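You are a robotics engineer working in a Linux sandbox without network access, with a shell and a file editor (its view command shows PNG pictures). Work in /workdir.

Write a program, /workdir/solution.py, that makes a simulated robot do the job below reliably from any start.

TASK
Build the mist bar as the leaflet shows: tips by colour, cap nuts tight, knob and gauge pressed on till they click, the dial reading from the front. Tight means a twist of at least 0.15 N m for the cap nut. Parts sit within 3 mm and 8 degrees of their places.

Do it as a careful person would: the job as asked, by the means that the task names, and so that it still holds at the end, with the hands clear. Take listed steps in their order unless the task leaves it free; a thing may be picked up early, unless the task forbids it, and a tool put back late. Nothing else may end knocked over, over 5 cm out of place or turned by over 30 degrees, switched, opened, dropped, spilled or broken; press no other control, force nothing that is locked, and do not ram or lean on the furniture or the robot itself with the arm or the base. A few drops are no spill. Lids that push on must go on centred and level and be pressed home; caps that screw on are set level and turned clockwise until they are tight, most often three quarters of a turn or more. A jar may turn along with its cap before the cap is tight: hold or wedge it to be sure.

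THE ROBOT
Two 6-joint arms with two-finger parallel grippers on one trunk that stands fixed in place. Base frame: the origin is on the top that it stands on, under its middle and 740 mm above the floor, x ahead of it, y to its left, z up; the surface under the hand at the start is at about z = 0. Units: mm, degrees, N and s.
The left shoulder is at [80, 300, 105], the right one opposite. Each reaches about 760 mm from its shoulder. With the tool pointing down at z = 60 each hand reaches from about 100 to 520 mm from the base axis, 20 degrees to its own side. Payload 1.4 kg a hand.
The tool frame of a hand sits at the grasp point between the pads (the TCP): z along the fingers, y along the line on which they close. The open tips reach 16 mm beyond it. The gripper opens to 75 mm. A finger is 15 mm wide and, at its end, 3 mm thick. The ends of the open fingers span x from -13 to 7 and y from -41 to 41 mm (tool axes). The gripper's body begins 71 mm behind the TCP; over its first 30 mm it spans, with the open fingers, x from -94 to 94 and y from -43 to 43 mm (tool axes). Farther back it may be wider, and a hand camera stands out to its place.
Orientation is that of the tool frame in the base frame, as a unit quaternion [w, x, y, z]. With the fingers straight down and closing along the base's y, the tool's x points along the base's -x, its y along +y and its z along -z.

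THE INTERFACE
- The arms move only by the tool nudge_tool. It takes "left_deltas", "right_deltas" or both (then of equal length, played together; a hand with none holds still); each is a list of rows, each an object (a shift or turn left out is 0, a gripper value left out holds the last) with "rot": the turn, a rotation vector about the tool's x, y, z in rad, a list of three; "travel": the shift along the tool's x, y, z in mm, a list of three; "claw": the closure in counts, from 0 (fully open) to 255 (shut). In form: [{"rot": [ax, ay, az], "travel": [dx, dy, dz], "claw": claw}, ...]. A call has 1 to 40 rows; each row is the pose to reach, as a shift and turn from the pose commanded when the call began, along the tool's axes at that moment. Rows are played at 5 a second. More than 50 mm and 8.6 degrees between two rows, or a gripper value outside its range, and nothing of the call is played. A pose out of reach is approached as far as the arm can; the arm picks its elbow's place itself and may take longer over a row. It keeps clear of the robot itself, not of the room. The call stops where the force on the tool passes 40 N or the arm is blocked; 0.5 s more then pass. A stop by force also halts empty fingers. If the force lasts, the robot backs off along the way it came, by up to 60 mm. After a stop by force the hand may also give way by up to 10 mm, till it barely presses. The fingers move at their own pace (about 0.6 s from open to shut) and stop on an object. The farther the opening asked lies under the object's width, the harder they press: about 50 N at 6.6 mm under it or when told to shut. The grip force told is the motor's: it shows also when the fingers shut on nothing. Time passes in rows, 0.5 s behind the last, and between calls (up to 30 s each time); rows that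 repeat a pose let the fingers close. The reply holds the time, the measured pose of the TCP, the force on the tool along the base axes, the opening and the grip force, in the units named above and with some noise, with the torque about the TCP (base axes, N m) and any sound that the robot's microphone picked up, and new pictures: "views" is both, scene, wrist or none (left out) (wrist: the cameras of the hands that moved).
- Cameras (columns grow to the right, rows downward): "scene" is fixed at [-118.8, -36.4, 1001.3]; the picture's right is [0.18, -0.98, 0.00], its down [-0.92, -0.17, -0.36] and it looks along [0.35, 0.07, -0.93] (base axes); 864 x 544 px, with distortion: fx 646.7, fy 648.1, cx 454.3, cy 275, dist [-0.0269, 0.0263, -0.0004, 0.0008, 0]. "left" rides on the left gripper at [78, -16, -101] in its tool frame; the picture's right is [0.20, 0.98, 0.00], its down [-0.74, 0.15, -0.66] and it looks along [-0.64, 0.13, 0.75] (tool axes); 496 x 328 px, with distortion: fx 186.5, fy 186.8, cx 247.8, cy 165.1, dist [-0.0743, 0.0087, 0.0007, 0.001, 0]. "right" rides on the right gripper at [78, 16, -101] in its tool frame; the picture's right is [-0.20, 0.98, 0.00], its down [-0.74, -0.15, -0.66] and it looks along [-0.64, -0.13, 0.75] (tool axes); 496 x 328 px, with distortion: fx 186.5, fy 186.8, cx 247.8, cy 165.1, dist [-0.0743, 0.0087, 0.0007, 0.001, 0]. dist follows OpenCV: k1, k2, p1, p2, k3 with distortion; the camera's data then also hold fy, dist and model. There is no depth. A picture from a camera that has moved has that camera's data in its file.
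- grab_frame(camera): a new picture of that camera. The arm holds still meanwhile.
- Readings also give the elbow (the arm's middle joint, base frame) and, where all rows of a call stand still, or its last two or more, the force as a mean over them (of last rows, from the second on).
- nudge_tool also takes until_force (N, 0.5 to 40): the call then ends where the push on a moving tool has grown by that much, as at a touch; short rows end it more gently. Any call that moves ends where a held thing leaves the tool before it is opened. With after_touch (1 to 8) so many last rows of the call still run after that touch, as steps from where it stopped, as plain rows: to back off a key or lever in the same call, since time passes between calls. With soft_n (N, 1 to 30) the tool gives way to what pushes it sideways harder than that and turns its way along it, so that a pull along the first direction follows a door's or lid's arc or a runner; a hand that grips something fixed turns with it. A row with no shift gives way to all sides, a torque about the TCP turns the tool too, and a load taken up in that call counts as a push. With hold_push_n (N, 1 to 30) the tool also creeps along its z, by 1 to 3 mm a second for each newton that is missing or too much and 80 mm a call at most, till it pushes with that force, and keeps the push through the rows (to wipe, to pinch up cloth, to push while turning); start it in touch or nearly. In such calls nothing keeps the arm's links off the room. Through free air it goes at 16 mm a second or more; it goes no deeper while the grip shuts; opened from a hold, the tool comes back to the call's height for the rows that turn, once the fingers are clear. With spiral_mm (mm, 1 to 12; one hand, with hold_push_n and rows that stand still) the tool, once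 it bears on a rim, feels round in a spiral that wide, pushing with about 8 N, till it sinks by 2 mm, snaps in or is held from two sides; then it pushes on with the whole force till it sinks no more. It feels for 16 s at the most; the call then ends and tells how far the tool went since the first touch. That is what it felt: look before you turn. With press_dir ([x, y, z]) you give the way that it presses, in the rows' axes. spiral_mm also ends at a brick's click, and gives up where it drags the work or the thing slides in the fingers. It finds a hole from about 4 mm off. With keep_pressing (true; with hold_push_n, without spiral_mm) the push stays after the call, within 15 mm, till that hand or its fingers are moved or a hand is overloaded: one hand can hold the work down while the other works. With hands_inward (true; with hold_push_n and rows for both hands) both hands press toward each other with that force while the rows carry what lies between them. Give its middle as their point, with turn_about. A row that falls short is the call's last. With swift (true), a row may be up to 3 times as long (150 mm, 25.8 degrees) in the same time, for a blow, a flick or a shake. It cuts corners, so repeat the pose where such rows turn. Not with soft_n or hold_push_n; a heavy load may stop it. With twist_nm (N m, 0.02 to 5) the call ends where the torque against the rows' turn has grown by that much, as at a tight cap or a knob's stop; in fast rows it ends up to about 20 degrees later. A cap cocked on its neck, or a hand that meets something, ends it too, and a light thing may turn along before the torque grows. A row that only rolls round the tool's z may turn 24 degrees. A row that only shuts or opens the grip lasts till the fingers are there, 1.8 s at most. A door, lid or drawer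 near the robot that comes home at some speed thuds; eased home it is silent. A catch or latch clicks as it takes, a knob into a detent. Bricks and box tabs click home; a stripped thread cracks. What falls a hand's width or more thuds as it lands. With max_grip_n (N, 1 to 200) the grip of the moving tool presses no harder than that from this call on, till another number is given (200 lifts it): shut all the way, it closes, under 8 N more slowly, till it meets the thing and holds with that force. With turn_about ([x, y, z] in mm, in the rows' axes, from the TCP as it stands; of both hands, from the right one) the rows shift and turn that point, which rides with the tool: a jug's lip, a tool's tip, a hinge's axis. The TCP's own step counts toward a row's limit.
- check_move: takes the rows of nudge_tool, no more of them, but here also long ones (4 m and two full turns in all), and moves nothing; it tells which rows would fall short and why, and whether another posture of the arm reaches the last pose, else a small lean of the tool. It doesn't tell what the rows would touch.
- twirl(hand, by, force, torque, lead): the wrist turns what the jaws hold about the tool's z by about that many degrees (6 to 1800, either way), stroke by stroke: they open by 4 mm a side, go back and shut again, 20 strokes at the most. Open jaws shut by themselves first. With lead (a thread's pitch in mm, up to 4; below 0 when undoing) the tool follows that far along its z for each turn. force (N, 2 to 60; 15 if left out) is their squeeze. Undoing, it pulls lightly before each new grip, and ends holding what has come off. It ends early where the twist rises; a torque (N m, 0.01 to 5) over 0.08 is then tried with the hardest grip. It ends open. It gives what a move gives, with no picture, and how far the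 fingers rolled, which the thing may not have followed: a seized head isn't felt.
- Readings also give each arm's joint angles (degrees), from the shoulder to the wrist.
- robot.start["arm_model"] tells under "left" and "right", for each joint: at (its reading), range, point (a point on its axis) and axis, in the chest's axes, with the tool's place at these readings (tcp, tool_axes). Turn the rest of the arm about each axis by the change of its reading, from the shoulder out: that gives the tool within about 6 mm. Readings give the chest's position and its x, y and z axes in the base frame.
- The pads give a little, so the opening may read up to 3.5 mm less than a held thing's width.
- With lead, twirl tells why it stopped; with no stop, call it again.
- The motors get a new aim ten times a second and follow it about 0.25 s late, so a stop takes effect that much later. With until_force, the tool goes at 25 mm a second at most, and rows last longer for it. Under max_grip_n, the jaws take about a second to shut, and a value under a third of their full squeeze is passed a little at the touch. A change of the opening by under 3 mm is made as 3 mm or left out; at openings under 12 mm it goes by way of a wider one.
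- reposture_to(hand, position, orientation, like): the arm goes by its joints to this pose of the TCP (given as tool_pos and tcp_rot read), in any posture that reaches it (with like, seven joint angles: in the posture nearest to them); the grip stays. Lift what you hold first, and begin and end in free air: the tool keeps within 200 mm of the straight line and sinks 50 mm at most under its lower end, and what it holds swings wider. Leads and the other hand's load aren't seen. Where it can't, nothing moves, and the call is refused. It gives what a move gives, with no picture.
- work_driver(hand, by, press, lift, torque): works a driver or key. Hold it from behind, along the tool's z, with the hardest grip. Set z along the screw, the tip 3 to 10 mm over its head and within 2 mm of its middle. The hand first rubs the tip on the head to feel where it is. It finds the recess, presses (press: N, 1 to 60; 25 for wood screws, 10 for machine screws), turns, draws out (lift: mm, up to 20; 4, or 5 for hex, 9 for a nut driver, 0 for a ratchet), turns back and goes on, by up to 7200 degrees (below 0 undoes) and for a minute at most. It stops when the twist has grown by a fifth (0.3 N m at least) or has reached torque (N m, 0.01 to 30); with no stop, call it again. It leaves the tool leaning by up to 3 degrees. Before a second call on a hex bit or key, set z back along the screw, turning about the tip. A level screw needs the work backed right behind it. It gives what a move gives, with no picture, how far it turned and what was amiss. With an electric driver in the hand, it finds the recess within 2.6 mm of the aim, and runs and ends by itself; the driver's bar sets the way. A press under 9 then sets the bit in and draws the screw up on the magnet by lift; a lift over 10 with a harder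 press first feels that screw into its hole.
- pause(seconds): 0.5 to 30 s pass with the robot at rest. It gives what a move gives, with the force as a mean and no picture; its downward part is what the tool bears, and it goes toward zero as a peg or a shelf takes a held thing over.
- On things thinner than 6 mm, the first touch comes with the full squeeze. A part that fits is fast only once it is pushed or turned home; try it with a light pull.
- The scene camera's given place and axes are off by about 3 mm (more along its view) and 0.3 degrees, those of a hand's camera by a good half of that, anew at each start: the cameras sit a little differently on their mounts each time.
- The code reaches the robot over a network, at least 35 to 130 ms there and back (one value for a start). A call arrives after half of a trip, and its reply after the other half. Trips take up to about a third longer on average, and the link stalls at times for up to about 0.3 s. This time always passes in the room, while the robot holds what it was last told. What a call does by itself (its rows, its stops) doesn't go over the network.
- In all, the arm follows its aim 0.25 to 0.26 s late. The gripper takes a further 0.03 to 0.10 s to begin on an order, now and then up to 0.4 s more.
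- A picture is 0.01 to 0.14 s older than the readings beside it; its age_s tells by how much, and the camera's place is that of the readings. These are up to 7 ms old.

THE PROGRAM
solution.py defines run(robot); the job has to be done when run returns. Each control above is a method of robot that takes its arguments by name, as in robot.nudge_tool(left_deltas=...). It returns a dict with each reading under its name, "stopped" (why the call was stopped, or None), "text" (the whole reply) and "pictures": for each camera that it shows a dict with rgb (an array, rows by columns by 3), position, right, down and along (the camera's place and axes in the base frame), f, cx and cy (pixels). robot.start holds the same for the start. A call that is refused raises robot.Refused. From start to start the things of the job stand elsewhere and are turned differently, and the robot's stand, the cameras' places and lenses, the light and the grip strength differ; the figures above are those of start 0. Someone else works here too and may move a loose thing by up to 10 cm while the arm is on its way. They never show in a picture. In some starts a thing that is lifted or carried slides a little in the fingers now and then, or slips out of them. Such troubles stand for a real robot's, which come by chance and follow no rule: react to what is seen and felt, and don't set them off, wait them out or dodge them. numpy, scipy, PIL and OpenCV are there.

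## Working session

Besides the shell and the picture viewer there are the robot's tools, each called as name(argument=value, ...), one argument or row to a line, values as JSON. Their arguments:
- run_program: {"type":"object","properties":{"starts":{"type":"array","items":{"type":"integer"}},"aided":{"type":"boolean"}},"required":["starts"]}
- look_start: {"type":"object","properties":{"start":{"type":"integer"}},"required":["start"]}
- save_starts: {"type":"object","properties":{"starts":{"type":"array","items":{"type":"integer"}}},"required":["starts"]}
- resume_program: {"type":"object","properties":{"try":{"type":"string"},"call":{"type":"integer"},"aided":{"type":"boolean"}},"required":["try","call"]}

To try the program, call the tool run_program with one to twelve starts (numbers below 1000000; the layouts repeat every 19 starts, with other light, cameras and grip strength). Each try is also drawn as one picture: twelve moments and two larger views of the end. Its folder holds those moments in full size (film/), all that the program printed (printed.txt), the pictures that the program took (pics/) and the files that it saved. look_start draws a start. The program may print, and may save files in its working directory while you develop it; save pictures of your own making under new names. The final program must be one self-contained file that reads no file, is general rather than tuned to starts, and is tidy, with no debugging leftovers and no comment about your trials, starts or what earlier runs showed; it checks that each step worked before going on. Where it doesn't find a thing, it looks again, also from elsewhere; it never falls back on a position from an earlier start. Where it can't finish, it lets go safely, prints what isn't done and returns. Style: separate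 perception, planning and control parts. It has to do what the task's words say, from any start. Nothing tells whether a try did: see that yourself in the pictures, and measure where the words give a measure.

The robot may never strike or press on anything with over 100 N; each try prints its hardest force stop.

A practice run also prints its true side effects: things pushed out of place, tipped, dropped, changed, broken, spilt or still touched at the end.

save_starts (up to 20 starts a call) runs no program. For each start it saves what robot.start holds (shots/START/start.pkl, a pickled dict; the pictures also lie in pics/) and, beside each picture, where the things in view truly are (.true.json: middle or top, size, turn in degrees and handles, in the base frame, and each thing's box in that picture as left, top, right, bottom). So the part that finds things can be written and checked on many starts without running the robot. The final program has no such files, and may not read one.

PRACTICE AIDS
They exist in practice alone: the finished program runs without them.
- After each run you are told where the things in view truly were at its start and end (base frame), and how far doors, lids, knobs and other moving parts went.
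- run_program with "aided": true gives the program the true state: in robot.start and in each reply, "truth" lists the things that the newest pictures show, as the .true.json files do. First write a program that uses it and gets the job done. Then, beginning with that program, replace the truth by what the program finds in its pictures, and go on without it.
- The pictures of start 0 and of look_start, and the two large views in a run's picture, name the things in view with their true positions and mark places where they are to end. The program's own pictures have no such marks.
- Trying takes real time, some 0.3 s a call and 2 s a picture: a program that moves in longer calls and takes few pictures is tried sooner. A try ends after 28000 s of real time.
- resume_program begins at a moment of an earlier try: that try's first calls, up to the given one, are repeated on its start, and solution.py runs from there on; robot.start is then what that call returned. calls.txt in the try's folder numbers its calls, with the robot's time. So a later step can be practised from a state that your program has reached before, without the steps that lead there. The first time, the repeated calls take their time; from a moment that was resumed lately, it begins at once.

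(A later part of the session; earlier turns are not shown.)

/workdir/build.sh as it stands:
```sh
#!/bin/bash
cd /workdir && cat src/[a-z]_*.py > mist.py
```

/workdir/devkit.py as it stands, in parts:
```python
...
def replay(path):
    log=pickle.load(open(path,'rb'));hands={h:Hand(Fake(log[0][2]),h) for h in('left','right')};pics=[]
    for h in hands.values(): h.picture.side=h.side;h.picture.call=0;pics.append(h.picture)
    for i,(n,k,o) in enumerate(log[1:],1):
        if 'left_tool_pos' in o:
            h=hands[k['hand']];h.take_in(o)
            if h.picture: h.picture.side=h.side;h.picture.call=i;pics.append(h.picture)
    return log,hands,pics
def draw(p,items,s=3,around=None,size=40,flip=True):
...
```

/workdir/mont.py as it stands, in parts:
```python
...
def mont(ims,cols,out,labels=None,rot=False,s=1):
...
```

```bash
cd /workdir; cat src/c_pictures.py src/g_control.py; cat devkit.py; cat solution.py; cat mont.py lab.py
```

```text
# =============================================================================
# Perception: pictures, colours and outlines
# =============================================================================

# Colours as log(red / green), log(blue / green) and log brightness, each relative to the table's.
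PALETTE = [
    ("table", 0.0, 0.0, 0.0), ("table", 0.0, 0.0, -0.5),
    ("grey", 0.31, 0.21, 0.39), ("grey", 0.31, 0.21, 0.15), ("white", 0.34, 0.15, 0.7),
    ("black", 0.32, 0.19, -0.5), ("black", 0.25, 0.14, -1.2), ("steel", 0.17, 0.09, -0.15),
    ("green", -0.4, -0.36, -0.25), ("orange", 0.9, -0.62, 0.0), ("orange", 0.9, -0.62, -0.7),
    ("red", 1.25, 0.1, -0.35), ("blue", -0.1, 0.75, -0.25), ("yellow", 0.48, -1.15, 0.1),
    ("brass", 0.52, -0.62, -0.1), ("brass", 0.45, -0.7, -0.9), ("brass", 0.15, -0.8, -0.7)]
COLOURS = list(dict.fromkeys(entry[0] for entry in PALETTE))
BRIGHTNESS_WEIGHT = 0.4
# How much a pixel of another colour still speaks for a material.
LOOK_ALIKES = {"yellow": {"brass": 0.7}, "brass": {"yellow": 0.8, "black": 0.3, "steel": 0.2, "orange": 0.4},
               "steel": {"grey": 0.8, "black": 0.6, "white": 0.5, "table": 0.3}, "white": {"grey": 0.3, "steel": 0.2},
               "black": {"steel": 0.3}, "orange": {"brass": 0.4}}


@lru_cache(maxsize=None)
def credit_for(material):
    """For each colour, how well it fits a material, from 0 to 1."""
    return np.array([1.0 if colour == material else LOOK_ALIKES.get(material, {}).get(colour, 0.0)
                     for colour in COLOURS], "f4")


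class Lens:
    """Maps between points in a camera's frame and its pixels."""

    def __init__(self, data):
        self.focal = np.array([data["f"], data["fy"]])
        self.centre = np.array([data["cx"], data["cy"]])
        self.distortion = np.array(data["dist"], float)
        self.height, self.width = data["rgb"].shape[:2]
        matrix = np.array([[data["f"], 0, data["cx"]], [0, data["fy"], data["cy"]], [0, 0, 1]])
        grid = np.mgrid[:self.height, :self.width][::-1].reshape(2, -1).T.astype(float)
        plane = cv2.undistortPoints(grid[:, None], matrix, self.distortion)[:, 0]
        self.rays = unit(np.c_[plane, np.ones(len(plane))]).reshape(self.height, self.width, 3)

    def pixels(self, points):
        depth = np.maximum(points[..., 2], 1e-3)
        x, y = points[..., 0] / depth, points[..., 1] / depth
        k1, k2, p1, p2, k3 = self.distortion
        square = np.minimum(x * x + y * y, 6.0)
        gain = 1 + square * (k1 + square * (k2 + square * k3))
        bent = np.stack([x * gain + 2 * p1 * x * y + p2 * (square + 2 * x * x),
                         y * gain + 2 * p2 * x * y + p1 * (square + 2 * y * y)], -1)
        return bent.clip(-9, 9) * self.focal + self.centre

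    def ray(self, pixel):
        return unit(np.array([ndimage.map_coordinates(self.rays[..., i], np.c_[pixel[::-1]], order=1, mode="nearest")[0]
                              for i in range(3)]))

    def shows(self, pixels, margin=0):
        return ((pixels >= margin) & (pixels <= np.array([self.width, self.height]) - 1 - margin)).all(-1)


class Picture:
    """A hand camera's picture. Its pose follows the arm's newest calibration."""

    def __init__(self, rgb, lens, arm, joints, opening):
        self.rgb, self.lens, self.arm, self.joints, self.opening = rgb, lens, arm, joints, opening
        self.play = np.zeros(6)
        self.place()

    def place(self):
        self.tool = self.arm.tool(self.joints + self.play)
        self.camera = self.tool @ self.arm.mount()
        self.eye = self.camera[:3, 3]

    def pixels(self, points):
        return self.lens.pixels((np.asarray(points, float) - self.eye) @ self.camera[:3, :3])

    def ray(self, pixel):
        return self.camera[:3, :3] @ self.lens.ray(pixel)

    def at_height(self, pixel, height):
        """The point at that height which the pixel shows."""
        ray = self.ray(pixel)
        return self.eye + ray * (height - self.eye[2]) / min(ray[2], -0.05)

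    def mm_per_pixel(self, point):
        return norm(point - self.eye) / self.lens.focal[0]

    def gripper(self):
        return [(solid, self.tool @ frame) for solid, frame in gripper_solids(self.opening)]

    @cached_property
    def table_colour(self):
        sample = self.rgb[::3, ::3].reshape(-1, 3).astype("f4")
        greenish = (sample[:, 1] > 1.15 * sample[:, 0]) & (sample[:, 1] > 1.03 * sample[:, 2]) & (sample[:, 1] > 40)
        rough = np.median(sample[greenish], 0) if greenish.sum() > 50 else np.array([80, 112, 92], "f4")
        return rough.astype("f4")

    @cached_property
    def colours(self):
        """The index in COLOURS of each pixel."""
        logs = np.log((cv2.GaussianBlur(self.rgb.astype("f4"), (0, 0), 0.6) + 4) / (self.table_colour + 4))
        features = logs @ np.array([[1, -1, 0], [0, -1, 1], [BRIGHTNESS_WEIGHT / 3] * 3], "f4").T
        samples = np.array([entry[1:] for entry in PALETTE], "f4") * (1, 1, BRIGHTNESS_WEIGHT)
        nearest = (features @ samples.T - (samples ** 2).sum(1) / 2).argmax(-1)
        return np.array([COLOURS.index(entry[0]) for entry in PALETTE], "u1")[nearest]


@lru_cache(maxsize=12)
def smoothed(picture):
    """The picture at a standard brightness, and the products of its gradients."""
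    image = cv2.GaussianBlur(picture.rgb.astype("f4"), (0, 0), 0.6) * (110 / picture.table_colour[1])
    across, down = cv2.Sobel(image, cv2.CV_32F, 1, 0) / 8, cv2.Sobel(image, cv2.CV_32F, 0, 1) / 8
    return image, np.dstack([(across * across).sum(2), (across * down).sum(2), (down * down).sum(2)])


def nearest_hit(eye, rays, solids):
    """Distance along each ray to the first of some solids, each given with its pose."""
    nearest = np.full(len(rays), np.inf)
    for solid, frame in solids:
        towards = apply(frame, solid.middle) - eye
        near = np.flatnonzero(towards @ towards - np.maximum(rays @ towards, 0) ** 2 < solid.bound ** 2)
        if len(near):
            distance, _ = solid.cast(apply(inverse(frame), eye), rays[near] @ frame[:3, :3])
            nearest[near] = np.minimum(nearest[near], distance)
    return nearest


@dataclass
class Outline:
    """The visible edges of a solid at some pose, as a picture should show them."""
    points: np.ndarray    # in the solid's frame
    pixels: np.ndarray
    normals: np.ndarray
    share: float          # of the edges that nothing else hides


def outline_of(picture, solid, frame, others):
    gap = 1.5 * picture.mm_per_pixel(apply(frame, solid.middle))
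    points, tangents = solid.edges(apply(inverse(frame), picture.eye), gap)
    placed = apply(frame, points)
    rays, distances = unit(placed - picture.eye), norm(placed - picture.eye, axis=1)
    pixels = picture.pixels(placed)
    along = unit(picture.pixels(apply(frame, points + 0.01 * tangents)) - pixels)
    own = nearest_hit(picture.eye, rays, [(solid, frame)]) > distances - 1.0
    clear = own & picture.lens.shows(pixels, 5)
    for side in (-1, 1):
        beside = unit(rays + side * 1.2 / picture.lens.focal[0] * picture.camera[:3, 0])
        clear &= nearest_hit(picture.eye, beside, others) > distances - 1.5
    return Outline(points[clear], pixels[clear], along[clear, ::-1] * (1, -1), clear.sum() / max(own.sum(), 1))


def edge_scores(picture, outline, reach):
    """For each whole-pixel shift up to `reach`, how well the picture's edges follow the outline (-1 to 1)."""
    shifts = np.arange(-reach, reach + 1)
    columns, rows = outline.pixels.round().astype(int).T
    products = smoothed(picture)[1][(rows[:, None, None] + shifts[:, None]).clip(0, picture.lens.height - 1),
                                    (columns[:, None, None] + shifts).clip(0, picture.lens.width - 1)]
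    x, y = outline.normals.T
    across = np.einsum("nijk,nk->nij", products, np.c_[x * x, 2 * x * y, y * y].astype("f4"))
    whole = products[..., 0] + products[..., 2]
    return ((2 * across - whole) / (whole + 50)).mean(0)


def edge_offsets(picture, pixels, normals, reach=1.5):
    """How far along its normal the picture's edge lies from each pixel, and how distinct it is (0 to 1)."""
    steps = np.arange(-reach - 1, reach + 1.01, 0.5)
    lines = pixels[:, None] + steps[:, None] * normals[:, None]
    along = 0.6 * normals[:, None, ::-1] * (1, -1)
    profiles = sum(cv2.remap(smoothed(picture)[0], (lines + side * along).astype("f4"), None, cv2.INTER_CUBIC)
                   for side in (-1, 1)) / 2
    slopes = norm(profiles[:, 2:] - profiles[:, :-2], axis=2)
    before, here, after = slopes[:, :-2], slopes[:, 1:-1], slopes[:, 2:]
    merit = np.sqrt(here) * ((here >= before) & (here >= after)) * np.exp(-0.75 * (steps[2:-2] / reach) ** 2)
    best = np.arange(len(pixels)), merit.argmax(1)
    between = 0.25 * (before - after)[best] / np.minimum((before - 2 * here + after)[best], -1e-6)
    weights = ((here[best] - 4) / 14).clip(0, 1) * (merit[best] > 0)
    return steps[2:-2][best[1]] + between.clip(-0.25, 0.25), weights


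def colour_scores(picture, shape, frame, others, reach):
    """For each whole-pixel shift up to `reach`, how well the colours fit a part at that pose (up to 1)."""
    middle = apply(frame, shape.middle)
    size = int(1.5 * shape.bound / picture.mm_per_pixel(middle)) + 4
    column, row = picture.pixels(middle).round().astype(int)
    rows, columns = (np.arange(at - size - reach, at + size + reach + 1).clip(0, count - 1)
                     for at, count in ((row, picture.lens.height), (column, picture.lens.width)))
    inner = np.ix_(rows[reach:len(rows) - reach], columns[reach:len(columns) - reach])
    rays = picture.lens.rays[inner].reshape(-1, 3) @ picture.camera[:3, :3].T
    distance, bands = shape.cast(apply(inverse(frame), picture.eye), rays @ frame[:3, :3])
    square = (2 * size + 1,) * 2
    inside = np.isfinite(distance).reshape(square)
    behind = np.where(np.isfinite(distance), distance - 1.5, norm(middle - picture.eye) + shape.bound)
    free = (nearest_hit(picture.eye, rays, others) > behind).reshape(square)
    shown, seen = inside & free, picture.colours[np.ix_(rows, columns)]
    scores = np.zeros((2 * reach + 1,) * 2, "f4")
    for material in set(shape.materials):
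        mine = (np.array(shape.materials)[bands] == material).reshape(square) & shown
        weights = mine.astype("f4")
        if material != "steel":
            weights -= 0.8 * (ndimage.binary_dilation(mine, iterations=4) & free
                              & ~ndimage.binary_dilation(inside))
        scores += cv2.matchTemplate(credit_for(material)[seen], weights, cv2.TM_CCORR)
    return scores / max(shown.sum(), 1)


@dataclass
class Sighting:
    """Where a picture shows the middle of a solid."""
    picture: Picture
    pixel: np.ndarray
    precision: np.ndarray   # inverse covariance of the pixel
    edge_score: float
    colour_score: float
    share: float

    @property
    def score(self):
        return self.edge_score + self.colour_score


def sight(picture, solid, frame, others, reach):
    """Looks for a solid up to `reach` pixels from where it should be; None if too little of it is in view."""
    if not picture.lens.shows(picture.pixels(apply(frame, solid.middle)), 6):
        return None
    outline = outline_of(picture, solid, frame, others)
    if outline.share < 0.3 or len(outline.pixels) < 10:
        return None
    edges = edge_scores(picture, outline, reach)
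    colours = colour_scores(picture, solid, frame, others, reach) if isinstance(solid, Turned) else 0 * edges
    best = np.unravel_index((edges + colours).argmax(), edges.shape)
    shift = np.array(best[::-1], float) - reach
    for _ in range(2):
        offsets, weights = edge_offsets(picture, outline.pixels + shift, outline.normals)
        step = np.zeros(2)
        for _ in range(4):
            trust = weights / (1 + ((offsets - outline.normals @ step) / 0.7) ** 2)
            information = outline.normals.T @ (trust[:, None] * outline.normals) + np.eye(2)
            step = np.linalg.solve(information, outline.normals.T @ (trust * offsets))
        shift += step
    precision = np.linalg.inv(0.5 * np.linalg.inv(information) + 0.12 ** 2 * np.eye(2))
    return Sighting(picture, picture.pixels(apply(frame, solid.middle)) + shift, precision,
                    float(edges[best]), float(colours[best]), outline.share)


# =============================================================================
# Control: moving one hand
# =============================================================================

FULL_OPENING = 75.0
ROWS_PER_CALL = 20
JOINT_LAG = rad([0.12, 0.25, 0.22, 0.22, 0.2, 0.18])  # by which friction keeps each joint behind its aim


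class Hand:
    """One arm with its gripper and camera. All poses given to it are true poses."""

    def __init__(self, robot, side):
        self.robot, self.side = robot, side
        start, view = robot.start, robot.start["pictures"][side]
        self.arm = Arm(start["arm_model"][side], pose(start["chest position"], squared_up(start["chest axes"])), None)
        self.arm.nominal_mount = inverse(self.arm.home_tool) @ self.read_camera(view)
        self.lens = Lens(view)
        self.take_in(start)
        self.aim = self.joints

    @staticmethod
    def read_camera(view):
        return pose(view["position"], squared_up([view["right"], view["down"], view["along"]]))

    def take_in(self, reply):
        """Updates the hand's state from a reply."""
        w, x, y, z = reply[self.side + "_tcp_rot"]
        reading = pose(reply[self.side + "_tool_pos"], Rotation.from_quat([x, y, z, w]).as_matrix())
        view = (reply.get("pictures") or {}).get(self.side)
        if view:
            reading[:3, :3] = (self.read_camera(view) @ inverse(self.arm.nominal_mount))[:3, :3]
        joints = rad(reply[self.side + "_joint angles"])[self.arm.real]
        self.joints = self.arm.solve_read(reading, joints, (joints - 0.1, joints + 0.1), 3)
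        self.opening = reply[self.side + "_width"]
        self.reply = reply
        self.picture = Picture(view["rgb"], self.lens, self.arm, self.joints, self.opening) if view else None

    @property
    def tool(self):
        return self.arm.tool(self.joints)

    def play(self, path, opening=None, look=False, **options):
        """Sends the aim along a path of joint readings, one row each. Tells whether all rows were played."""
        for first in range(0, len(path), ROWS_PER_CALL):
            piece = np.array(path[first:first + ROWS_PER_CALL])
            steps = inverse(self.arm.read_tool(self.aim)) @ self.arm.read_tool(piece)
            rows = [{"travel": step[:3, 3].tolist(), "rot": turn_vector(step[:3, :3]).tolist()} for step in steps]
            if opening is not None:
                for row in rows:
                    row["claw"] = int(round(255 * np.clip(1 - opening / FULL_OPENING, 0, 1)))
            views = "wrist" if look and first + ROWS_PER_CALL >= len(path) else "none"
            self.take_in(self.robot.nudge_tool(**{self.side + "_deltas": rows}, views=views, **options))
            self.aim = piece[-1]
            if self.reply["stopped"] or "hold_push_n" in options:
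                self.aim = self.joints
            if self.reply["stopped"]:
                return False
        return True

    def hold(self, rows=1, **options):
        return self.play([self.aim] * rows, **options)

    def look(self):
        """A picture from where the hand is now."""
        if self.picture is None:
            self.hold(look=True)
        return self.picture

    def follow(self, waypoints, speed=150.0, **options):
        """Goes smoothly through closely spaced joint readings, at most at `speed` mm a second."""
        waypoints = np.vstack([self.aim, waypoints])
        tools = self.arm.read_tool(waypoints)
        turns = Rotation.from_matrix(tools[1:, :3, :3] @ np.swapaxes(tools[:-1, :3, :3], 1, 2)).magnitude()
        rows = np.maximum(norm(np.diff(tools[:, :3, 3], axis=0), axis=1) / (0.2 * speed), turns / rad(7))
        progress = np.r_[0, np.cumsum(rows + 1e-9)]
        pace = np.minimum(1, 0.4 + 0.3 * np.arange(500))
        paces = next(paces for paces in (np.minimum(pace[:count], pace[:count][::-1]) for count in range(1, 500))
                     if paces.sum() >= progress[-1])
        marks = np.cumsum(paces) / paces.sum() * progress[-1]
        path = np.stack([np.interp(marks, progress, joint) for joint in waypoints.T], -1)
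        return self.play(list(path) + [path[-1]] * options.get("look", False), **options)

    def aim_for(self, joints):
        """The aim that should bring the joints to rest at these readings, given their friction."""
        way = joints - self.joints
        lag = self.aim - self.joints
        lag = np.sign(way) * np.clip(np.sign(way) * lag, 0.5 * JOINT_LAG, 3 * JOINT_LAG)
        lag = np.where(np.abs(way) > rad(0.7), np.sign(way) * JOINT_LAG, lag)
        aim = np.where(np.abs(way) > rad(0.04), joints + lag, self.aim)
        return aim.clip(*self.arm.limits)

    def glide(self, target, speed=60.0, **options):
        """Moves the tool along a straight line."""
        start = self.tool
        step = step_between(start, target)
        shares = np.linspace(0, 1, 2 + int(norm(step[:3]) / 8 + norm(step[3:]) / 0.1))[1:]
        path = self.arm.solve(np.array([moved(start, share * step) for share in shares]),
                              np.tile(self.joints, (len(shares), 1)))
        return self.follow(path + self.aim_for(path[-1]) - path[-1], speed, **options)

    def swing(self, joints, **options):
        """Goes to other joint readings by the joints, with the TCP's height changing evenly."""
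        shares = np.linspace(0, 1, 25)[1:, None]
        path = self.joints + shares * (joints - self.joints)
        tools = self.arm.tool(path)
        tools[:, 2, 3] = self.tool[2, 3] + shares[:, 0] * (tools[-1, 2, 3] - self.tool[2, 3])
        return self.follow(self.arm.solve(tools, path), **options)
"""development only: recording wrapper, replay helpers, drawing"""
import pickle,os,time,glob
import numpy as np,cv2
import mist
from mist import *
from mont import mont
np.set_printoptions(precision=2,suppress=True,linewidth=190)
class Rec:
    def __init__(s,robot): s.r=robot;s.start=robot.start;s.log=[('start',{},robot.start)];s.Refused=robot.Refused
    def __getattr__(s,name):
        def f(**k):
            o=getattr(s.r,name)(**k);s.log.append((name,{a:b for a,b in k.items() if 'deltas' not in a}|{'hand':k.get('hand') or ('left' if 'left_deltas' in k else 'right')},o));return o
        return f
    def save(s,name='log.pkl'): pickle.dump(s.log,open(name,'wb'))
    def truth(s): return merged_truth(s.log)
NAME={'green strainer':STRAINER,'black seal':SEAL,'cap nut':NUT,'brass valve spool':SPOOL,'orange valve knob':KNOB,'pressure gauge':GAUGE,**{c+' spray tip':TIPS[c] for c in TIPS}}
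def merged_truth(log):
    T=[]
    for n,k,o in log:
        for t in o.get('truth') or []:
            T=[u for u in T if not(u['name']==t['name'] and (norm(np.array(u['centre'])-t['centre'])<8 or t['name'] not in('green strainer','black seal','cap nut')))]+[t]
    return T
class Fake:
    def __init__(s,start): s.start=start
def replay(path):
    log=pickle.load(open(path,'rb'));hands={h:Hand(Fake(log[0][2]),h) for h in('left','right')};pics=[]
    for h in hands.values(): h.picture.side=h.side;h.picture.call=0;pics.append(h.picture)
    for i,(n,k,o) in enumerate(log[1:],1):
        if 'left_tool_pos' in o:
            h=hands[k['hand']];h.take_in(o)
            if h.picture: h.picture.side=h.side;h.picture.call=i;pics.append(h.picture)
    return log,hands,pics
def draw(p,items,s=3,around=None,size=40,flip=True):
    im=cv2.resize(np.clip(p.rgb[...,::-1]*(125/p.table_colour[1]),0,255).astype('u1'),None,fx=s,fy=s,interpolation=cv2.INTER_CUBIC)
    for solid,T in items:
        if not p.lens.shows(p.pixels(apply(T,solid.middle)),-30): continue
        for u in outline_of(p,solid,T,[]).pixels: cv2.circle(im,tuple(int(v) for v in np.round(((u+.5)*s-.5)*8)),4,(255,0,255),-1,cv2.LINE_AA,3)
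    if around is not None:
        c=p.pixels(around).round().astype(int).clip(size,[495-size,327-size]);im=im[(c[1]-size)*s:(c[1]+size)*s,(c[0]-size)*s:(c[0]+size)*s]
    return im[::-1,::-1] if flip else im
import sys
sys.path.insert(0,'/workdir')
from devkit import *
from lab import ori
VIEWS=[(260,300,135,0,0),(330,330,135,15,0),(320,480,130,10,10),(240,490,135,70,0),(170,420,125,100,0),(340,190,130,-85,-8),(340,110,130,0,0),(290,-10,125,35,8),(320,0,120,-30,10),(200,0,130,-90,0),(200,150,135,-100,0),(230,120,135,0,0)]
def run(robot):
    r=Rec(robot)
    H={s:Hand(r,s) for s in('left','right')}
    for s,sg in(('left',1),('right',-1)):
        h=H[s]
        for i,(x,y,z,yaw,t) in enumerate(VIEWS):
            T=pose((x,sg*y,z),ori(sg*yaw,t));q=h.arm.solve(T)
            h.swing(q,opening=75 if i==0 else 20 if i==1 else 0,look=True,speed=200)
            e=step_between(T,h.tool)
            if norm(e[:3])>6 or norm(e[3:])>.06 or h.reply['stopped']: print(s,i,e[:3],deg(e[3:]),h.reply['stopped'])
        h.swing(h.arm.solve(pose((240,sg*480,130),ori(sg*45))),speed=200)
    r.save()
import sys,cv2,numpy as np,os
def mont(ims,cols,out,labels=None,rot=False,s=1):
    ims=[im.copy() for im in ims]
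    if rot: ims=[np.ascontiguousarray(im[::-1,::-1]) for im in ims]
    if s!=1: ims=[cv2.resize(im,None,fx=s,fy=s,interpolation=cv2.INTER_CUBIC if s>1 else cv2.INTER_AREA) for im in ims]
    H=max(i.shape[0] for i in ims);W=max(i.shape[1] for i in ims)
    ims=[cv2.copyMakeBorder(i,0,H-i.shape[0],0,W-i.shape[1],cv2.BORDER_CONSTANT) for i in ims]
    if labels:
        for im,l in zip(ims,labels): cv2.putText(im,str(l),(3,14),0,.5,(0,255,255),1,cv2.LINE_AA)
    while len(ims)%cols: ims.append(np.zeros_like(ims[0]))
    cv2.imwrite(out,np.vstack([np.hstack(ims[i:i+cols]) for i in range(0,len(ims),cols)]))
if __name__=='__main__':
    fs=sys.argv[3:]
    mont([cv2.imread(f) for f in fs],int(sys.argv[1]),'tmp/m.png',[os.path.basename(f)[:-4] for f in fs],s=float(sys.argv[2]))
"""Exploration helpers (development only)."""
import pickle, time, os, numpy as np
from scipy.spatial.transform import Rotation as Rot
np.set_printoptions(precision=2, suppress=True, linewidth=170)
def q2R(q): return Rot.from_quat([q[1],q[2],q[3],q[0]]).as_matrix()
def R2q(R):
    x,y,z,w=Rot.from_matrix(R).as_quat(); return [float(w),float(x),float(y),float(z)]
def rv(v): return Rot.from_rotvec(v).as_matrix()
def logR(R): return Rot.from_matrix(R).as_rotvec()
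DOWN=np.diag([-1.,1,-1])
def ori(yaw,tilt=0,side=0):
    """yaw: heading; tilt>0: fingers point outward"""
    return rv([0,0,np.radians(yaw)])@rv([0,-np.radians(tilt),0])@rv([np.radians(side),0,0])@DOWN
class Lab:
    def __init__(s,robot):
        s.r=robot; s.last=robot.start; s.log=[('start',{},robot.start)]
        s.cmd={h:s.pose(h) for h in('left','right')}
    def pose(s,h): return np.array(s.last[h+'_tool_pos']),q2R(s.last[h+'_tcp_rot'])
    def call(s,name,**k):
        t=time.time(); o=getattr(s.r,name)(**k); o['_real']=time.time()-t
        o['_cmd']={h:(c[0].copy(),c[1].copy()) for h,c in s.cmd.items()}
        s.log.append((name,k,o))
        if 'left_tool_pos' in o: s.last=o
        return o
    def rep(s,h,p,R):
        old=s.cmd[h]; s.cmd[h]=(np.array(p,float),R)
        try: return s.call('reposture_to',hand=h,position=[float(x) for x in p],orientation=R2q(R))
        except s.r.Refused as e: s.cmd[h]=old; print('refused',h,p,e)
    def go(s,h,p=None,R=None,step=25,claw=None,hold=0,**k):
        p0,R0=s.cmd[h]; p=p0 if p is None else np.array(p,float); R=R0 if R is None else R
        d=R0.T@(p-p0); w=logR(R0.T@R)
        n=int(max(1,np.ceil(np.linalg.norm(d)/step),np.ceil(np.degrees(np.linalg.norm(w))/6)))
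        n=min(n,40-hold)
        rows=[dict(travel=(d*min(1,i/n)).tolist(),rot=(w*min(1,i/n)).tolist()) for i in range(1,n+1+hold)]
        if claw is not None:
            for r in rows: r['claw']=claw
        s.cmd[h]=(p,R)
        o=s.call('nudge_tool',**{h+'_deltas':rows},**k)
        if o['stopped']: print('STOP',o['stopped']); s.cmd[h]=s.pose(h)
        return o
    def show(s,h,tag=''):
        p,R=s.pose(h); c=s.cmd[h]
        print(tag,h,'t',s.last['time_s'],'pos',p,'err',p-c[0],'rot',np.degrees(logR(R@c[1].T)),'F',s.last[h+'_force'],'w',s.last[h+'_width'],'q',s.last[h+'_joint angles'],'real %.1f'%s.last.get('_real',0))
    def save(s,name='log.pkl'): pickle.dump(s.log,open(name,'wb'))
```

run_program(
  starts=[10,11,12,13,14,15,16,17,18],
  aided=true,
)

```text
start 10: the program ran to its end; ended at 78 s after 28 calls; force stops 0; side effects: none; picture: runs/010_start10/film.png
truly, at the start (base frame, mm): green strainer middle [148.0, -101.0, 18.0], turned -56.0 degrees; black seal middle [251.0, 93.0, 14.0], turned -92.0 degrees; red spray tip middle [276.0, -444.0, 13.0], turned -70.0 degrees; green strainer middle [167.0, -56.0, 18.0], turned -111.0 degrees; black seal middle [249.0, 38.0, 14.0], turned -92.0 degrees; yellow spray tip middle [260.0, -350.0, 13.0], turned -156.0 degrees; green strainer middle [274.0, -85.0, 18.0], turned -6.0 degrees; black seal middle [247.0, -16.0, 14.0], turned -92.0 degrees; blue spray tip middle [257.0, -393.0, 13.0], turned -70.0 degrees; cap nut middle [213.0, -118.0, 13.0], turned -106.0 degrees; cap nut middle [301.0, -144.0, 13.0], turned 164.0 degrees; cap nut middle [288.0, -231.0, 13.0], turned 135.0 degrees; orange valve knob middle [470.0, 128.0, 9.0], turned 179.0 degrees; pressure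 gauge middle [327.0, -410.0, 23.0], turned -70.0 degrees; tip board middle [287.0, -382.0, 7.0], turned -70.0 degrees; leaflet middle [625.0, -99.0, 133.0], turned -89.0 degrees
truly, at the end (base frame, mm): green strainer middle [148.0, -101.0, 18.0], turned -56.0 degrees; black seal middle [251.0, 93.0, 14.0], turned -92.0 degrees; red spray tip middle [276.0, -444.0, 13.0], turned -70.0 degrees; green strainer middle [167.0, -56.0, 18.0], turned -111.0 degrees; black seal middle [249.0, 38.0, 14.0], turned -92.0 degrees; yellow spray tip middle [260.0, -350.0, 13.0], turned -156.0 degrees; green strainer middle [274.0, -85.0, 18.0], turned -6.0 degrees; black seal middle [247.0, -16.0, 14.0], turned -92.0 degrees; blue spray tip middle [257.0, -393.0, 13.0], turned -70.0 degrees; brass valve spool middle [165.0, -490.0, 19.0], turned 0.0 degrees; cap nut middle [213.0, -118.0, 13.0], turned -106.0 degrees; cap nut middle [301.0, -144.0, 13.0], turned 164.0 degrees; cap nut middle [288.0, -231.0, 13.0], turned 135.0 degrees; pressure gauge middle [327.0, -410.0, 23.0], turned -70.0 degrees; tip board middle [287.0, -382.0, 7.0], turned -70.0 degrees

start 11: the program ran to its end; ended at 79 s after 28 calls; force stops 0; side effects: none; picture: runs/010_start11/film.png
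truly, at the start (base frame, mm): green strainer middle [173.0, 456.0, 18.0], turned 79.0 degrees; black seal middle [242.0, 508.0, 14.0], turned -88.0 degrees; red spray tip middle [77.0, 101.0, 13.0], turned -110.0 degrees; green strainer middle [416.0, 314.0, 18.0], turned 137.0 degrees; black seal middle [245.0, 453.0, 14.0], turned -88.0 degrees; yellow spray tip middle [115.0, 204.0, 13.0], turned -110.0 degrees; green strainer middle [302.0, 309.0, 18.0], turned 96.0 degrees; black seal middle [247.0, 398.0, 14.0], turned -88.0 degrees; blue spray tip middle [93.0, 140.0, 13.0], turned 11.0 degrees; brass valve spool middle [281.0, -41.0, 19.0], turned 169.0 degrees; cap nut middle [212.0, 319.0, 13.0], turned -75.0 degrees; cap nut middle [282.0, 247.0, 13.0], turned -100.0 degrees; cap nut middle [289.0, 188.0, 13.0], turned -57.0 degrees; orange valve knob middle [389.0, 567.0, 9.0], turned 23.0 degrees; pressure gauge middle [139.0, 94.0, 23.0], turned -110.0 degrees; strainer board middle [271.0, 454.0, 9.0], turned -88.0 degrees
truly, at the end (base frame, mm): green strainer middle [173.0, 456.0, 18.0], turned 79.0 degrees; black seal middle [242.0, 508.0, 14.0], turned -88.0 degrees; red spray tip middle [77.0, 101.0, 13.0], turned -110.0 degrees; green strainer middle [416.0, 314.0, 18.0], turned 137.0 degrees; black seal middle [245.0, 453.0, 14.0], turned -88.0 degrees; yellow spray tip middle [115.0, 204.0, 13.0], turned -110.0 degrees; green strainer middle [302.0, 309.0, 18.0], turned 96.0 degrees; black seal middle [247.0, 398.0, 14.0], turned -88.0 degrees; blue spray tip middle [93.0, 140.0, 13.0], turned 11.0 degrees; brass valve spool middle [281.0, -41.0, 19.0], turned 169.0 degrees; cap nut middle [212.0, 319.0, 13.0], turned -75.0 degrees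; cap nut middle [282.0, 247.0, 13.0], turned -100.0 degrees; cap nut middle [289.0, 188.0, 13.0], turned -57.0 degrees; orange valve knob middle [389.0, 567.0, 9.0], turned 23.0 degrees; pressure gauge middle [139.0, 94.0, 23.0], turned -110.0 degrees; strainer board middle [271.0, 454.0, 9.0], turned -88.0 degrees

start 12: the program ran to its end; ended at 78 s after 28 calls; force stops 0; side effects: none; picture: runs/010_start12/film.png
truly, at the start (base frame, mm): green strainer middle [130.0, 136.0, 18.0], turned 43.0 degrees; red spray tip middle [183.0, -313.0, 13.0], turned -87.0 degrees; green strainer middle [130.0, 0.0, 18.0], turned -113.0 degrees; black seal middle [199.0, 192.0, 14.0], turned -90.0 degrees; yellow spray tip middle [177.0, -203.0, 13.0], turned -87.0 degrees; green strainer middle [236.0, 87.0, 18.0], turned 176.0 degrees; black seal middle [199.0, 137.0, 14.0], turned -90.0 degrees; blue spray tip middle [180.0, -258.0, 13.0], turned -87.0 degrees; brass valve spool middle [147.0, -44.0, 19.0], turned 133.0 degrees; cap nut middle [204.0, 45.0, 13.0], turned 1.0 degrees; cap nut middle [256.0, -39.0, 13.0], turned -87.0 degrees; cap nut middle [243.0, -118.0, 13.0], turned -94.0 degrees; orange valve knob middle [335.0, 202.0, 9.0], turned 163.0 degrees; pressure gauge middle [242.0, -295.0, 23.0], turned -87.0 degrees; tip board middle [212.0, -256.0, 7.0], turned -87.0 degrees; strainer board middle [225.0, 192.0, 9.0], turned -90.0 degrees
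truly, at the end (base frame, mm): green strainer middle [130.0, 136.0, 18.0], turned 43.0 degrees; black seal middle [199.0, 247.0, 14.0], turned -90.0 degrees; red spray tip middle [183.0, -313.0, 13.0], turned -87.0 degrees; green strainer middle [130.0, 0.0, 18.0], turned -113.0 degrees; black seal middle [199.0, 192.0, 14.0], turned -90.0 degrees; yellow spray tip middle [177.0, -203.0, 13.0], turned -87.0 degrees; green strainer middle [236.0, 87.0, 18.0], turned 176.0 degrees; black seal middle [199.0, 137.0, 14.0], turned -90.0 degrees; blue spray tip middle [180.0, -258.0, 13.0], turned -87.0 degrees; brass valve spool middle [147.0, -44.0, 19.0], turned 133.0 degrees; cap nut middle [204.0, 45.0, 13.0], turned 1.0 degrees; cap nut middle [256.0, -39.0, 13.0], turned -87.0 degrees; cap nut middle [243.0, -118.0, 13.0], turned -94.0 degrees; orange valve knob middle [335.0, 202.0, 9.0], turned 163.0 degrees; pressure gauge middle [242.0, -295.0, 23.0], turned -87.0 degrees; tip board middle [212.0, -256.0, 7.0], turned -87.0 degrees

start 13: the program ran to its end; ended at 81 s after 28 calls; force stops 0; side effects: none; picture: runs/010_start13/film.png
truly, at the start (base frame, mm): green strainer middle [441.0, 40.0, 18.0], turned -13.0 degrees; black seal middle [232.0, 95.0, 14.0], turned -90.0 degrees; red spray tip middle [271.0, -475.0, 13.0], turned -94.0 degrees; green strainer middle [136.0, -26.0, 18.0], turned 101.0 degrees; black seal middle [232.0, 40.0, 14.0], turned -90.0 degrees; yellow spray tip middle [279.0, -365.0, 13.0], turned -94.0 degrees; green strainer middle [275.0, -79.0, 18.0], turned -15.0 degrees; black seal middle [232.0, -15.0, 14.0], turned -90.0 degrees; blue spray tip middle [275.0, -420.0, 13.0], turned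 -94.0 degrees; brass valve spool middle [99.0, -37.0, 19.0], turned 170.0 degrees; cap nut middle [208.0, -103.0, 13.0], turned -116.0 degrees; cap nut middle [292.0, -138.0, 13.0], turned -106.0 degrees; cap nut middle [201.0, -172.0, 13.0], turned -69.0 degrees; orange valve knob middle [393.0, 122.0, 9.0], turned -57.0 degrees; pressure gauge middle [332.0, -464.0, 23.0], turned -94.0 degrees; leaflet middle [552.0, -276.0, 133.0], turned -97.0 degrees
truly, at the end (base frame, mm): green strainer middle [441.0, 40.0, 18.0], turned -13.0 degrees; black seal middle [232.0, 95.0, 14.0], turned -90.0 degrees; red spray tip middle [271.0, -475.0, 13.0], turned -94.0 degrees; green strainer middle [136.0, -26.0, 18.0], turned 101.0 degrees; black seal middle [232.0, 40.0, 14.0], turned -90.0 degrees; yellow spray tip middle [279.0, -365.0, 13.0], turned -94.0 degrees; green strainer middle [275.0, -79.0, 18.0], turned -15.0 degrees; black seal middle [232.0, -15.0, 14.0], turned -90.0 degrees; blue spray tip middle [275.0, -420.0, 13.0], turned -94.0 degrees; brass valve spool middle [99.0, -37.0, 19.0], turned 170.0 degrees; cap nut middle [208.0, -103.0, 13.0], turned -116.0 degrees; cap nut middle [292.0, -138.0, 13.0], turned -106.0 degrees; cap nut middle [201.0, -172.0, 13.0], turned -69.0 degrees; orange valve knob middle [393.0, 122.0, 9.0], turned -57.0 degrees; pressure gauge middle [332.0, -464.0, 23.0], turned -94.0 degrees; tip board middle [307.0, -422.0, 7.0], turned -94.0 degrees

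start 14: the program ran to its end; ended at 80 s after 28 calls; force stops 0; side effects: none; picture: runs/010_start14/film.png
truly, at the start (base frame, mm): green strainer middle [282.0, 129.0, 18.0], turned -11.0 degrees; black seal middle [171.0, 297.0, 14.0], turned -94.0 degrees; red spray tip middle [234.0, -234.0, 13.0], turned -89.0 degrees; green strainer middle [474.0, 98.0, 18.0], turned 11.0 degrees; black seal middle [167.0, 242.0, 14.0], turned -94.0 degrees; yellow spray tip middle [232.0, -124.0, 13.0], turned -89.0 degrees; green strainer middle [165.0, 40.0, 18.0], turned 10.0 degrees; black seal middle [163.0, 187.0, 14.0], turned -94.0 degrees; blue spray tip middle [248.0, -188.0, 13.0], turned 92.0 degrees; brass valve spool middle [124.0, 10.0, 19.0], turned 115.0 degrees; cap nut middle [306.0, 174.0, 13.0], turned -86.0 degrees; cap nut middle [254.0, 68.0, 13.0], turned -103.0 degrees; cap nut middle [242.0, -44.0, 13.0], turned -103.0 degrees; orange valve knob middle [334.0, 279.0, 9.0], turned -131.0 degrees; pressure gauge middle [293.0, -218.0, 23.0], turned -89.0 degrees; tip board middle [265.0, -178.0, 7.0], turned -89.0 degrees
truly, at the end (base frame, mm): green strainer middle [282.0, 129.0, 18.0], turned -11.0 degrees; black seal middle [171.0, 297.0, 14.0], turned -94.0 degrees; red spray tip middle [234.0, -234.0, 13.0], turned -89.0 degrees; green strainer middle [474.0, 98.0, 18.0], turned 11.0 degrees; black seal middle [167.0, 242.0, 14.0], turned -94.0 degrees; yellow spray tip middle [232.0, -124.0, 13.0], turned -89.0 degrees; green strainer middle [165.0, 40.0, 18.0], turned 10.0 degrees; black seal middle [163.0, 187.0, 14.0], turned -94.0 degrees; blue spray tip middle [248.0, -188.0, 13.0], turned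 92.0 degrees; brass valve spool middle [124.0, 10.0, 19.0], turned 115.0 degrees; cap nut middle [306.0, 174.0, 13.0], turned -86.0 degrees; cap nut middle [254.0, 68.0, 13.0], turned -103.0 degrees; cap nut middle [242.0, -44.0, 13.0], turned -103.0 degrees; orange valve knob middle [334.0, 279.0, 9.0], turned -131.0 degrees; pressure gauge middle [293.0, -218.0, 23.0], turned -89.0 degrees; strainer board middle [193.0, 240.0, 9.0], turned -94.0 degrees

start 15: the program ran to its end; ended at 79 s after 28 calls; force stops 0; side effects: none; picture: runs/010_start15/film.png
truly, at the start (base frame, mm): green strainer middle [155.0, 194.0, 18.0], turned -177.0 degrees; black seal middle [232.0, 245.0, 14.0], turned -90.0 degrees; red spray tip middle [155.0, -241.0, 13.0], turned -152.0 degrees; green strainer middle [195.0, 9.0, 18.0], turned 89.0 degrees; black seal middle [232.0, 190.0, 14.0], turned -90.0 degrees; yellow spray tip middle [176.0, -65.0, 9.0], turned -82.0 degrees; green strainer middle [375.0, 212.0, 18.0], turned -165.0 degrees; black seal middle [232.0, 135.0, 14.0], turned -90.0 degrees; blue spray tip middle [179.0, -216.0, 13.0], turned -115.0 degrees; brass valve spool middle [160.0, 131.0, 19.0], turned -12.0 degrees; cap nut middle [291.0, 54.0, 13.0], turned -100.0 degrees; cap nut middle [283.0, 1.0, 13.0], turned -76.0 degrees; cap nut middle [288.0, -67.0, 13.0], turned -75.0 degrees; orange valve knob middle [392.0, 276.0, 9.0], turned -105.0 degrees; pressure gauge middle [216.0, -278.0, 23.0], turned -115.0 degrees; strainer board middle [258.0, 190.0, 9.0], turned -90.0 degrees
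truly, at the end (base frame, mm): green strainer middle [155.0, 194.0, 18.0], turned -177.0 degrees; black seal middle [232.0, 245.0, 14.0], turned -90.0 degrees; red spray tip middle [155.0, -241.0, 13.0], turned -152.0 degrees; green strainer middle [195.0, 9.0, 18.0], turned 89.0 degrees; black seal middle [232.0, 190.0, 14.0], turned -90.0 degrees; yellow spray tip middle [176.0, -65.0, 9.0], turned -82.0 degrees; green strainer middle [375.0, 212.0, 18.0], turned -165.0 degrees; black seal middle [232.0, 135.0, 14.0], turned -90.0 degrees; blue spray tip middle [179.0, -216.0, 13.0], turned -115.0 degrees; brass valve spool middle [160.0, 131.0, 19.0], turned -12.0 degrees; cap nut middle [291.0, 54.0, 13.0], turned -100.0 degrees; cap nut middle [283.0, 1.0, 13.0], turned -76.0 degrees; cap nut middle [288.0, -67.0, 13.0], turned -75.0 degrees; orange valve knob middle [392.0, 276.0, 9.0], turned -105.0 degrees; pressure gauge middle [216.0, -278.0, 23.0], turned -115.0 degrees; tip board middle [208.0, -230.0, 7.0], turned -115.0 degrees

start 16: the program ran to its end; ended at 79 s after 28 calls; force stops 0; side effects: none; picture: runs/010_start16/film.png
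truly, at the start (base frame, mm): green strainer middle [395.0, 123.0, 18.0], turned 84.0 degrees; black seal middle [154.0, 238.0, 14.0], turned -95.0 degrees; red spray tip middle [180.0, -275.0, 13.0], turned -88.0 degrees; green strainer middle [92.0, -76.0, 18.0], turned -159.0 degrees; black seal middle [149.0, 183.0, 14.0], turned -95.0 degrees; yellow spray tip middle [161.0, -69.0, 9.0], turned 72.0 degrees; black seal middle [144.0, 129.0, 14.0], turned -95.0 degrees; blue spray tip middle [198.0, -237.0, 13.0], turned 92.0 degrees; brass valve spool middle [324.0, -225.0, 19.0], turned -30.0 degrees; cap nut middle [171.0, 46.0, 13.0], turned -114.0 degrees; cap nut middle [191.0, -15.0, 13.0], turned -83.0 degrees; cap nut middle [255.0, -51.0, 13.0], turned -91.0 degrees; orange valve knob middle [298.0, 239.0, 9.0], turned 119.0 degrees; pressure gauge middle [240.0, -258.0, 23.0], turned -88.0 degrees; tip board middle [210.0, -219.0, 7.0], turned -88.0 degrees; strainer board middle [175.0, 181.0, 9.0], turned -95.0 degrees
truly, at the end (base frame, mm): black seal middle [154.0, 238.0, 14.0], turned -95.0 degrees; red spray tip middle [180.0, -275.0, 13.0], turned -88.0 degrees; green strainer middle [92.0, -76.0, 18.0], turned -159.0 degrees; black seal middle [149.0, 183.0, 14.0], turned -95.0 degrees; yellow spray tip middle [161.0, -69.0, 9.0], turned 72.0 degrees; green strainer middle [287.0, -104.0, 18.0], turned 158.0 degrees; black seal middle [144.0, 129.0, 14.0], turned -95.0 degrees; blue spray tip middle [198.0, -237.0, 13.0], turned 92.0 degrees; brass valve spool middle [324.0, -225.0, 19.0], turned -30.0 degrees; cap nut middle [171.0, 46.0, 13.0], turned -114.0 degrees; cap nut middle [191.0, -15.0, 13.0], turned -83.0 degrees;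 cap nut middle [255.0, -51.0, 13.0], turned -91.0 degrees; orange valve knob middle [298.0, 239.0, 9.0], turned 119.0 degrees; pressure gauge middle [240.0, -258.0, 23.0], turned -88.0 degrees; tip board middle [210.0, -219.0, 7.0], turned -88.0 degrees; strainer board middle [175.0, 181.0, 9.0], turned -95.0 degrees

start 17: the program ran to its end; ended at 79 s after 28 calls; force stops 0; side effects: none; picture: runs/010_start17/film.png
truly, at the start (base frame, mm): green strainer middle [242.0, -187.0, 18.0], turned -21.0 degrees; black seal middle [204.0, 198.0, 14.0], turned -111.0 degrees; red spray tip middle [284.0, -379.0, 13.0], turned -99.0 degrees; green strainer middle [366.0, 173.0, 18.0], turned -162.0 degrees; black seal middle [184.0, 147.0, 14.0], turned -111.0 degrees; yellow spray tip middle [304.0, -256.0, 13.0], turned -124.0 degrees; green strainer middle [281.0, -207.0, 18.0], turned -28.0 degrees; black seal middle [165.0, 95.0, 14.0], turned -111.0 degrees; blue spray tip middle [292.0, -325.0, 13.0], turned -99.0 degrees; brass valve spool middle [185.0, -394.0, 19.0], turned 136.0 degrees; cap nut middle [294.0, -54.0, 13.0], turned -114.0 degrees; cap nut middle [258.0, -135.0, 13.0], turned -26.0 degrees; orange valve knob middle [319.0, 241.0, 9.0], turned 88.0 degrees; pressure gauge middle [345.0, -374.0, 23.0], turned -99.0 degrees; tip board middle [324.0, -330.0, 7.0], turned -99.0 degrees; strainer board middle [209.0, 137.0, 9.0], turned -111.0 degrees
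truly, at the end (base frame, mm): green strainer middle [242.0, -187.0, 18.0], turned -21.0 degrees; black seal middle [204.0, 198.0, 14.0], turned -111.0 degrees; red spray tip middle [284.0, -379.0, 13.0], turned -99.0 degrees; black seal middle [184.0, 147.0, 14.0], turned -111.0 degrees; yellow spray tip middle [304.0, -256.0, 13.0], turned -124.0 degrees; green strainer middle [281.0, -207.0, 18.0], turned -28.0 degrees; black seal middle [165.0, 95.0, 14.0], turned -111.0 degrees; blue spray tip middle [292.0, -325.0, 13.0], turned -99.0 degrees; brass valve spool middle [185.0, -394.0, 19.0], turned 136.0 degrees; cap nut middle [270.0, 5.0, 13.0], turned -105.0 degrees; cap nut middle [294.0, -54.0, 13.0], turned -114.0 degrees; cap nut middle [258.0, -135.0, 13.0], turned -26.0 degrees; orange valve knob middle [319.0, 241.0, 9.0], turned 88.0 degrees; pressure gauge middle [345.0, -374.0, 23.0], turned -99.0 degrees; tip board middle [324.0, -330.0, 7.0], turned -99.0 degrees; strainer board middle [209.0, 137.0, 9.0], turned -111.0 degrees

start 18: the program ran to its end; ended at 78 s after 28 calls; force stops 0; side effects: none; picture: runs/010_start18/film.png
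truly, at the start (base frame, mm): green strainer middle [236.0, -83.0, 18.0], turned 18.0 degrees; black seal middle [189.0, 101.0, 14.0], turned -86.0 degrees; red spray tip middle [192.0, -427.0, 13.0], turned 167.0 degrees; green strainer middle [139.0, -22.0, 18.0], turned 68.0 degrees; black seal middle [193.0, 46.0, 14.0], turned -86.0 degrees; yellow spray tip middle [189.0, -340.0, 13.0], turned -80.0 degrees; green strainer middle [372.0, 4.0, 18.0], turned -160.0 degrees; black seal middle [196.0, -8.0, 14.0], turned -86.0 degrees; blue spray tip middle [198.0, -394.0, 13.0], turned -80.0 degrees; brass valve spool middle [120.0, -120.0, 19.0], turned 92.0 degrees; cap nut middle [171.0, -101.0, 13.0], turned -26.0 degrees; cap nut middle [252.0, -137.0, 13.0], turned -96.0 degrees; cap nut middle [247.0, -259.0, 13.0], turned -96.0 degrees; orange valve knob middle [353.0, 217.0, 9.0], turned -82.0 degrees; pressure gauge middle [264.0, -423.0, 23.0], turned -80.0 degrees; leaflet middle [531.0, -229.0, 133.0], turned -85.0 degrees
truly, at the end (base frame, mm): green strainer middle [236.0, -83.0, 18.0], turned 18.0 degrees; black seal middle [189.0, 101.0, 14.0], turned -86.0 degrees; red spray tip middle [192.0, -427.0, 13.0], turned 167.0 degrees; green strainer middle [139.0, -22.0, 18.0], turned 68.0 degrees; black seal middle [193.0, 46.0, 14.0], turned -86.0 degrees; yellow spray tip middle [189.0, -340.0, 13.0], turned -80.0 degrees; green strainer middle [372.0, 4.0, 18.0], turned -160.0 degrees; black seal middle [196.0, -8.0, 14.0], turned -86.0 degrees; blue spray tip middle [198.0, -394.0, 13.0], turned -80.0 degrees; brass valve spool middle [120.0, -120.0, 19.0], turned 92.0 degrees; cap nut middle [171.0, -101.0, 13.0], turned -26.0 degrees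; cap nut middle [252.0, -137.0, 13.0], turned -96.0 degrees; cap nut middle [247.0, -259.0, 13.0], turned -96.0 degrees; orange valve knob middle [353.0, 217.0, 9.0], turned -82.0 degrees; pressure gauge middle [264.0, -423.0, 23.0], turned -80.0 degrees; tip board middle [230.0, -388.0, 7.0], turned -80.0 degrees
```

View /workdir/start0/pics/000_scene.png

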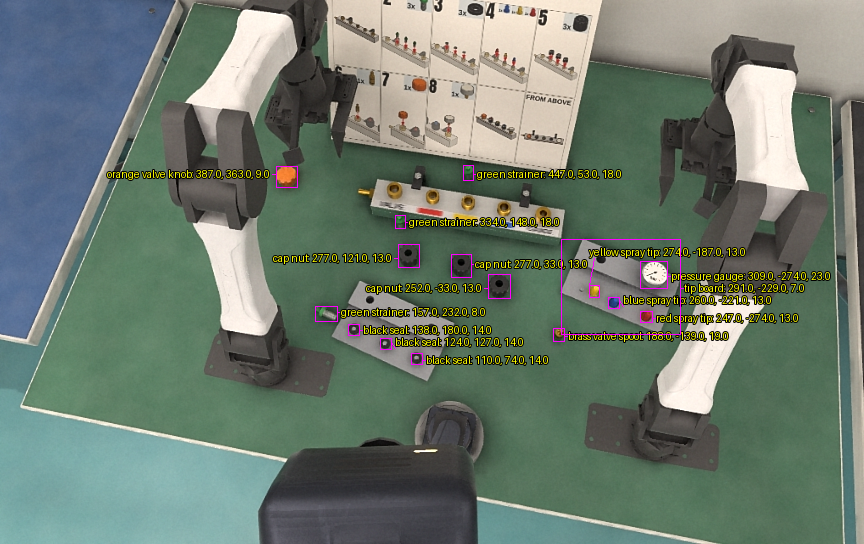

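```bash
cd /workdir
./build.sh; cat > u1.py <<'E'
from devkit import *
import sys
log,hands,pics=replay(glob.glob(f'runs/0[01][09]_start{sys.argv[1]}/log.pkl')[-1])
ps=[p for p in pics if p.side==sys.argv[2]][1:]
mont([draw(p,[],1) for p in ps],3,'tmp/m.png',[p.call for p in ps])
E
OMP_NUM_THREADS=1 python u1.py 0 left
```

```text
(no output)
```

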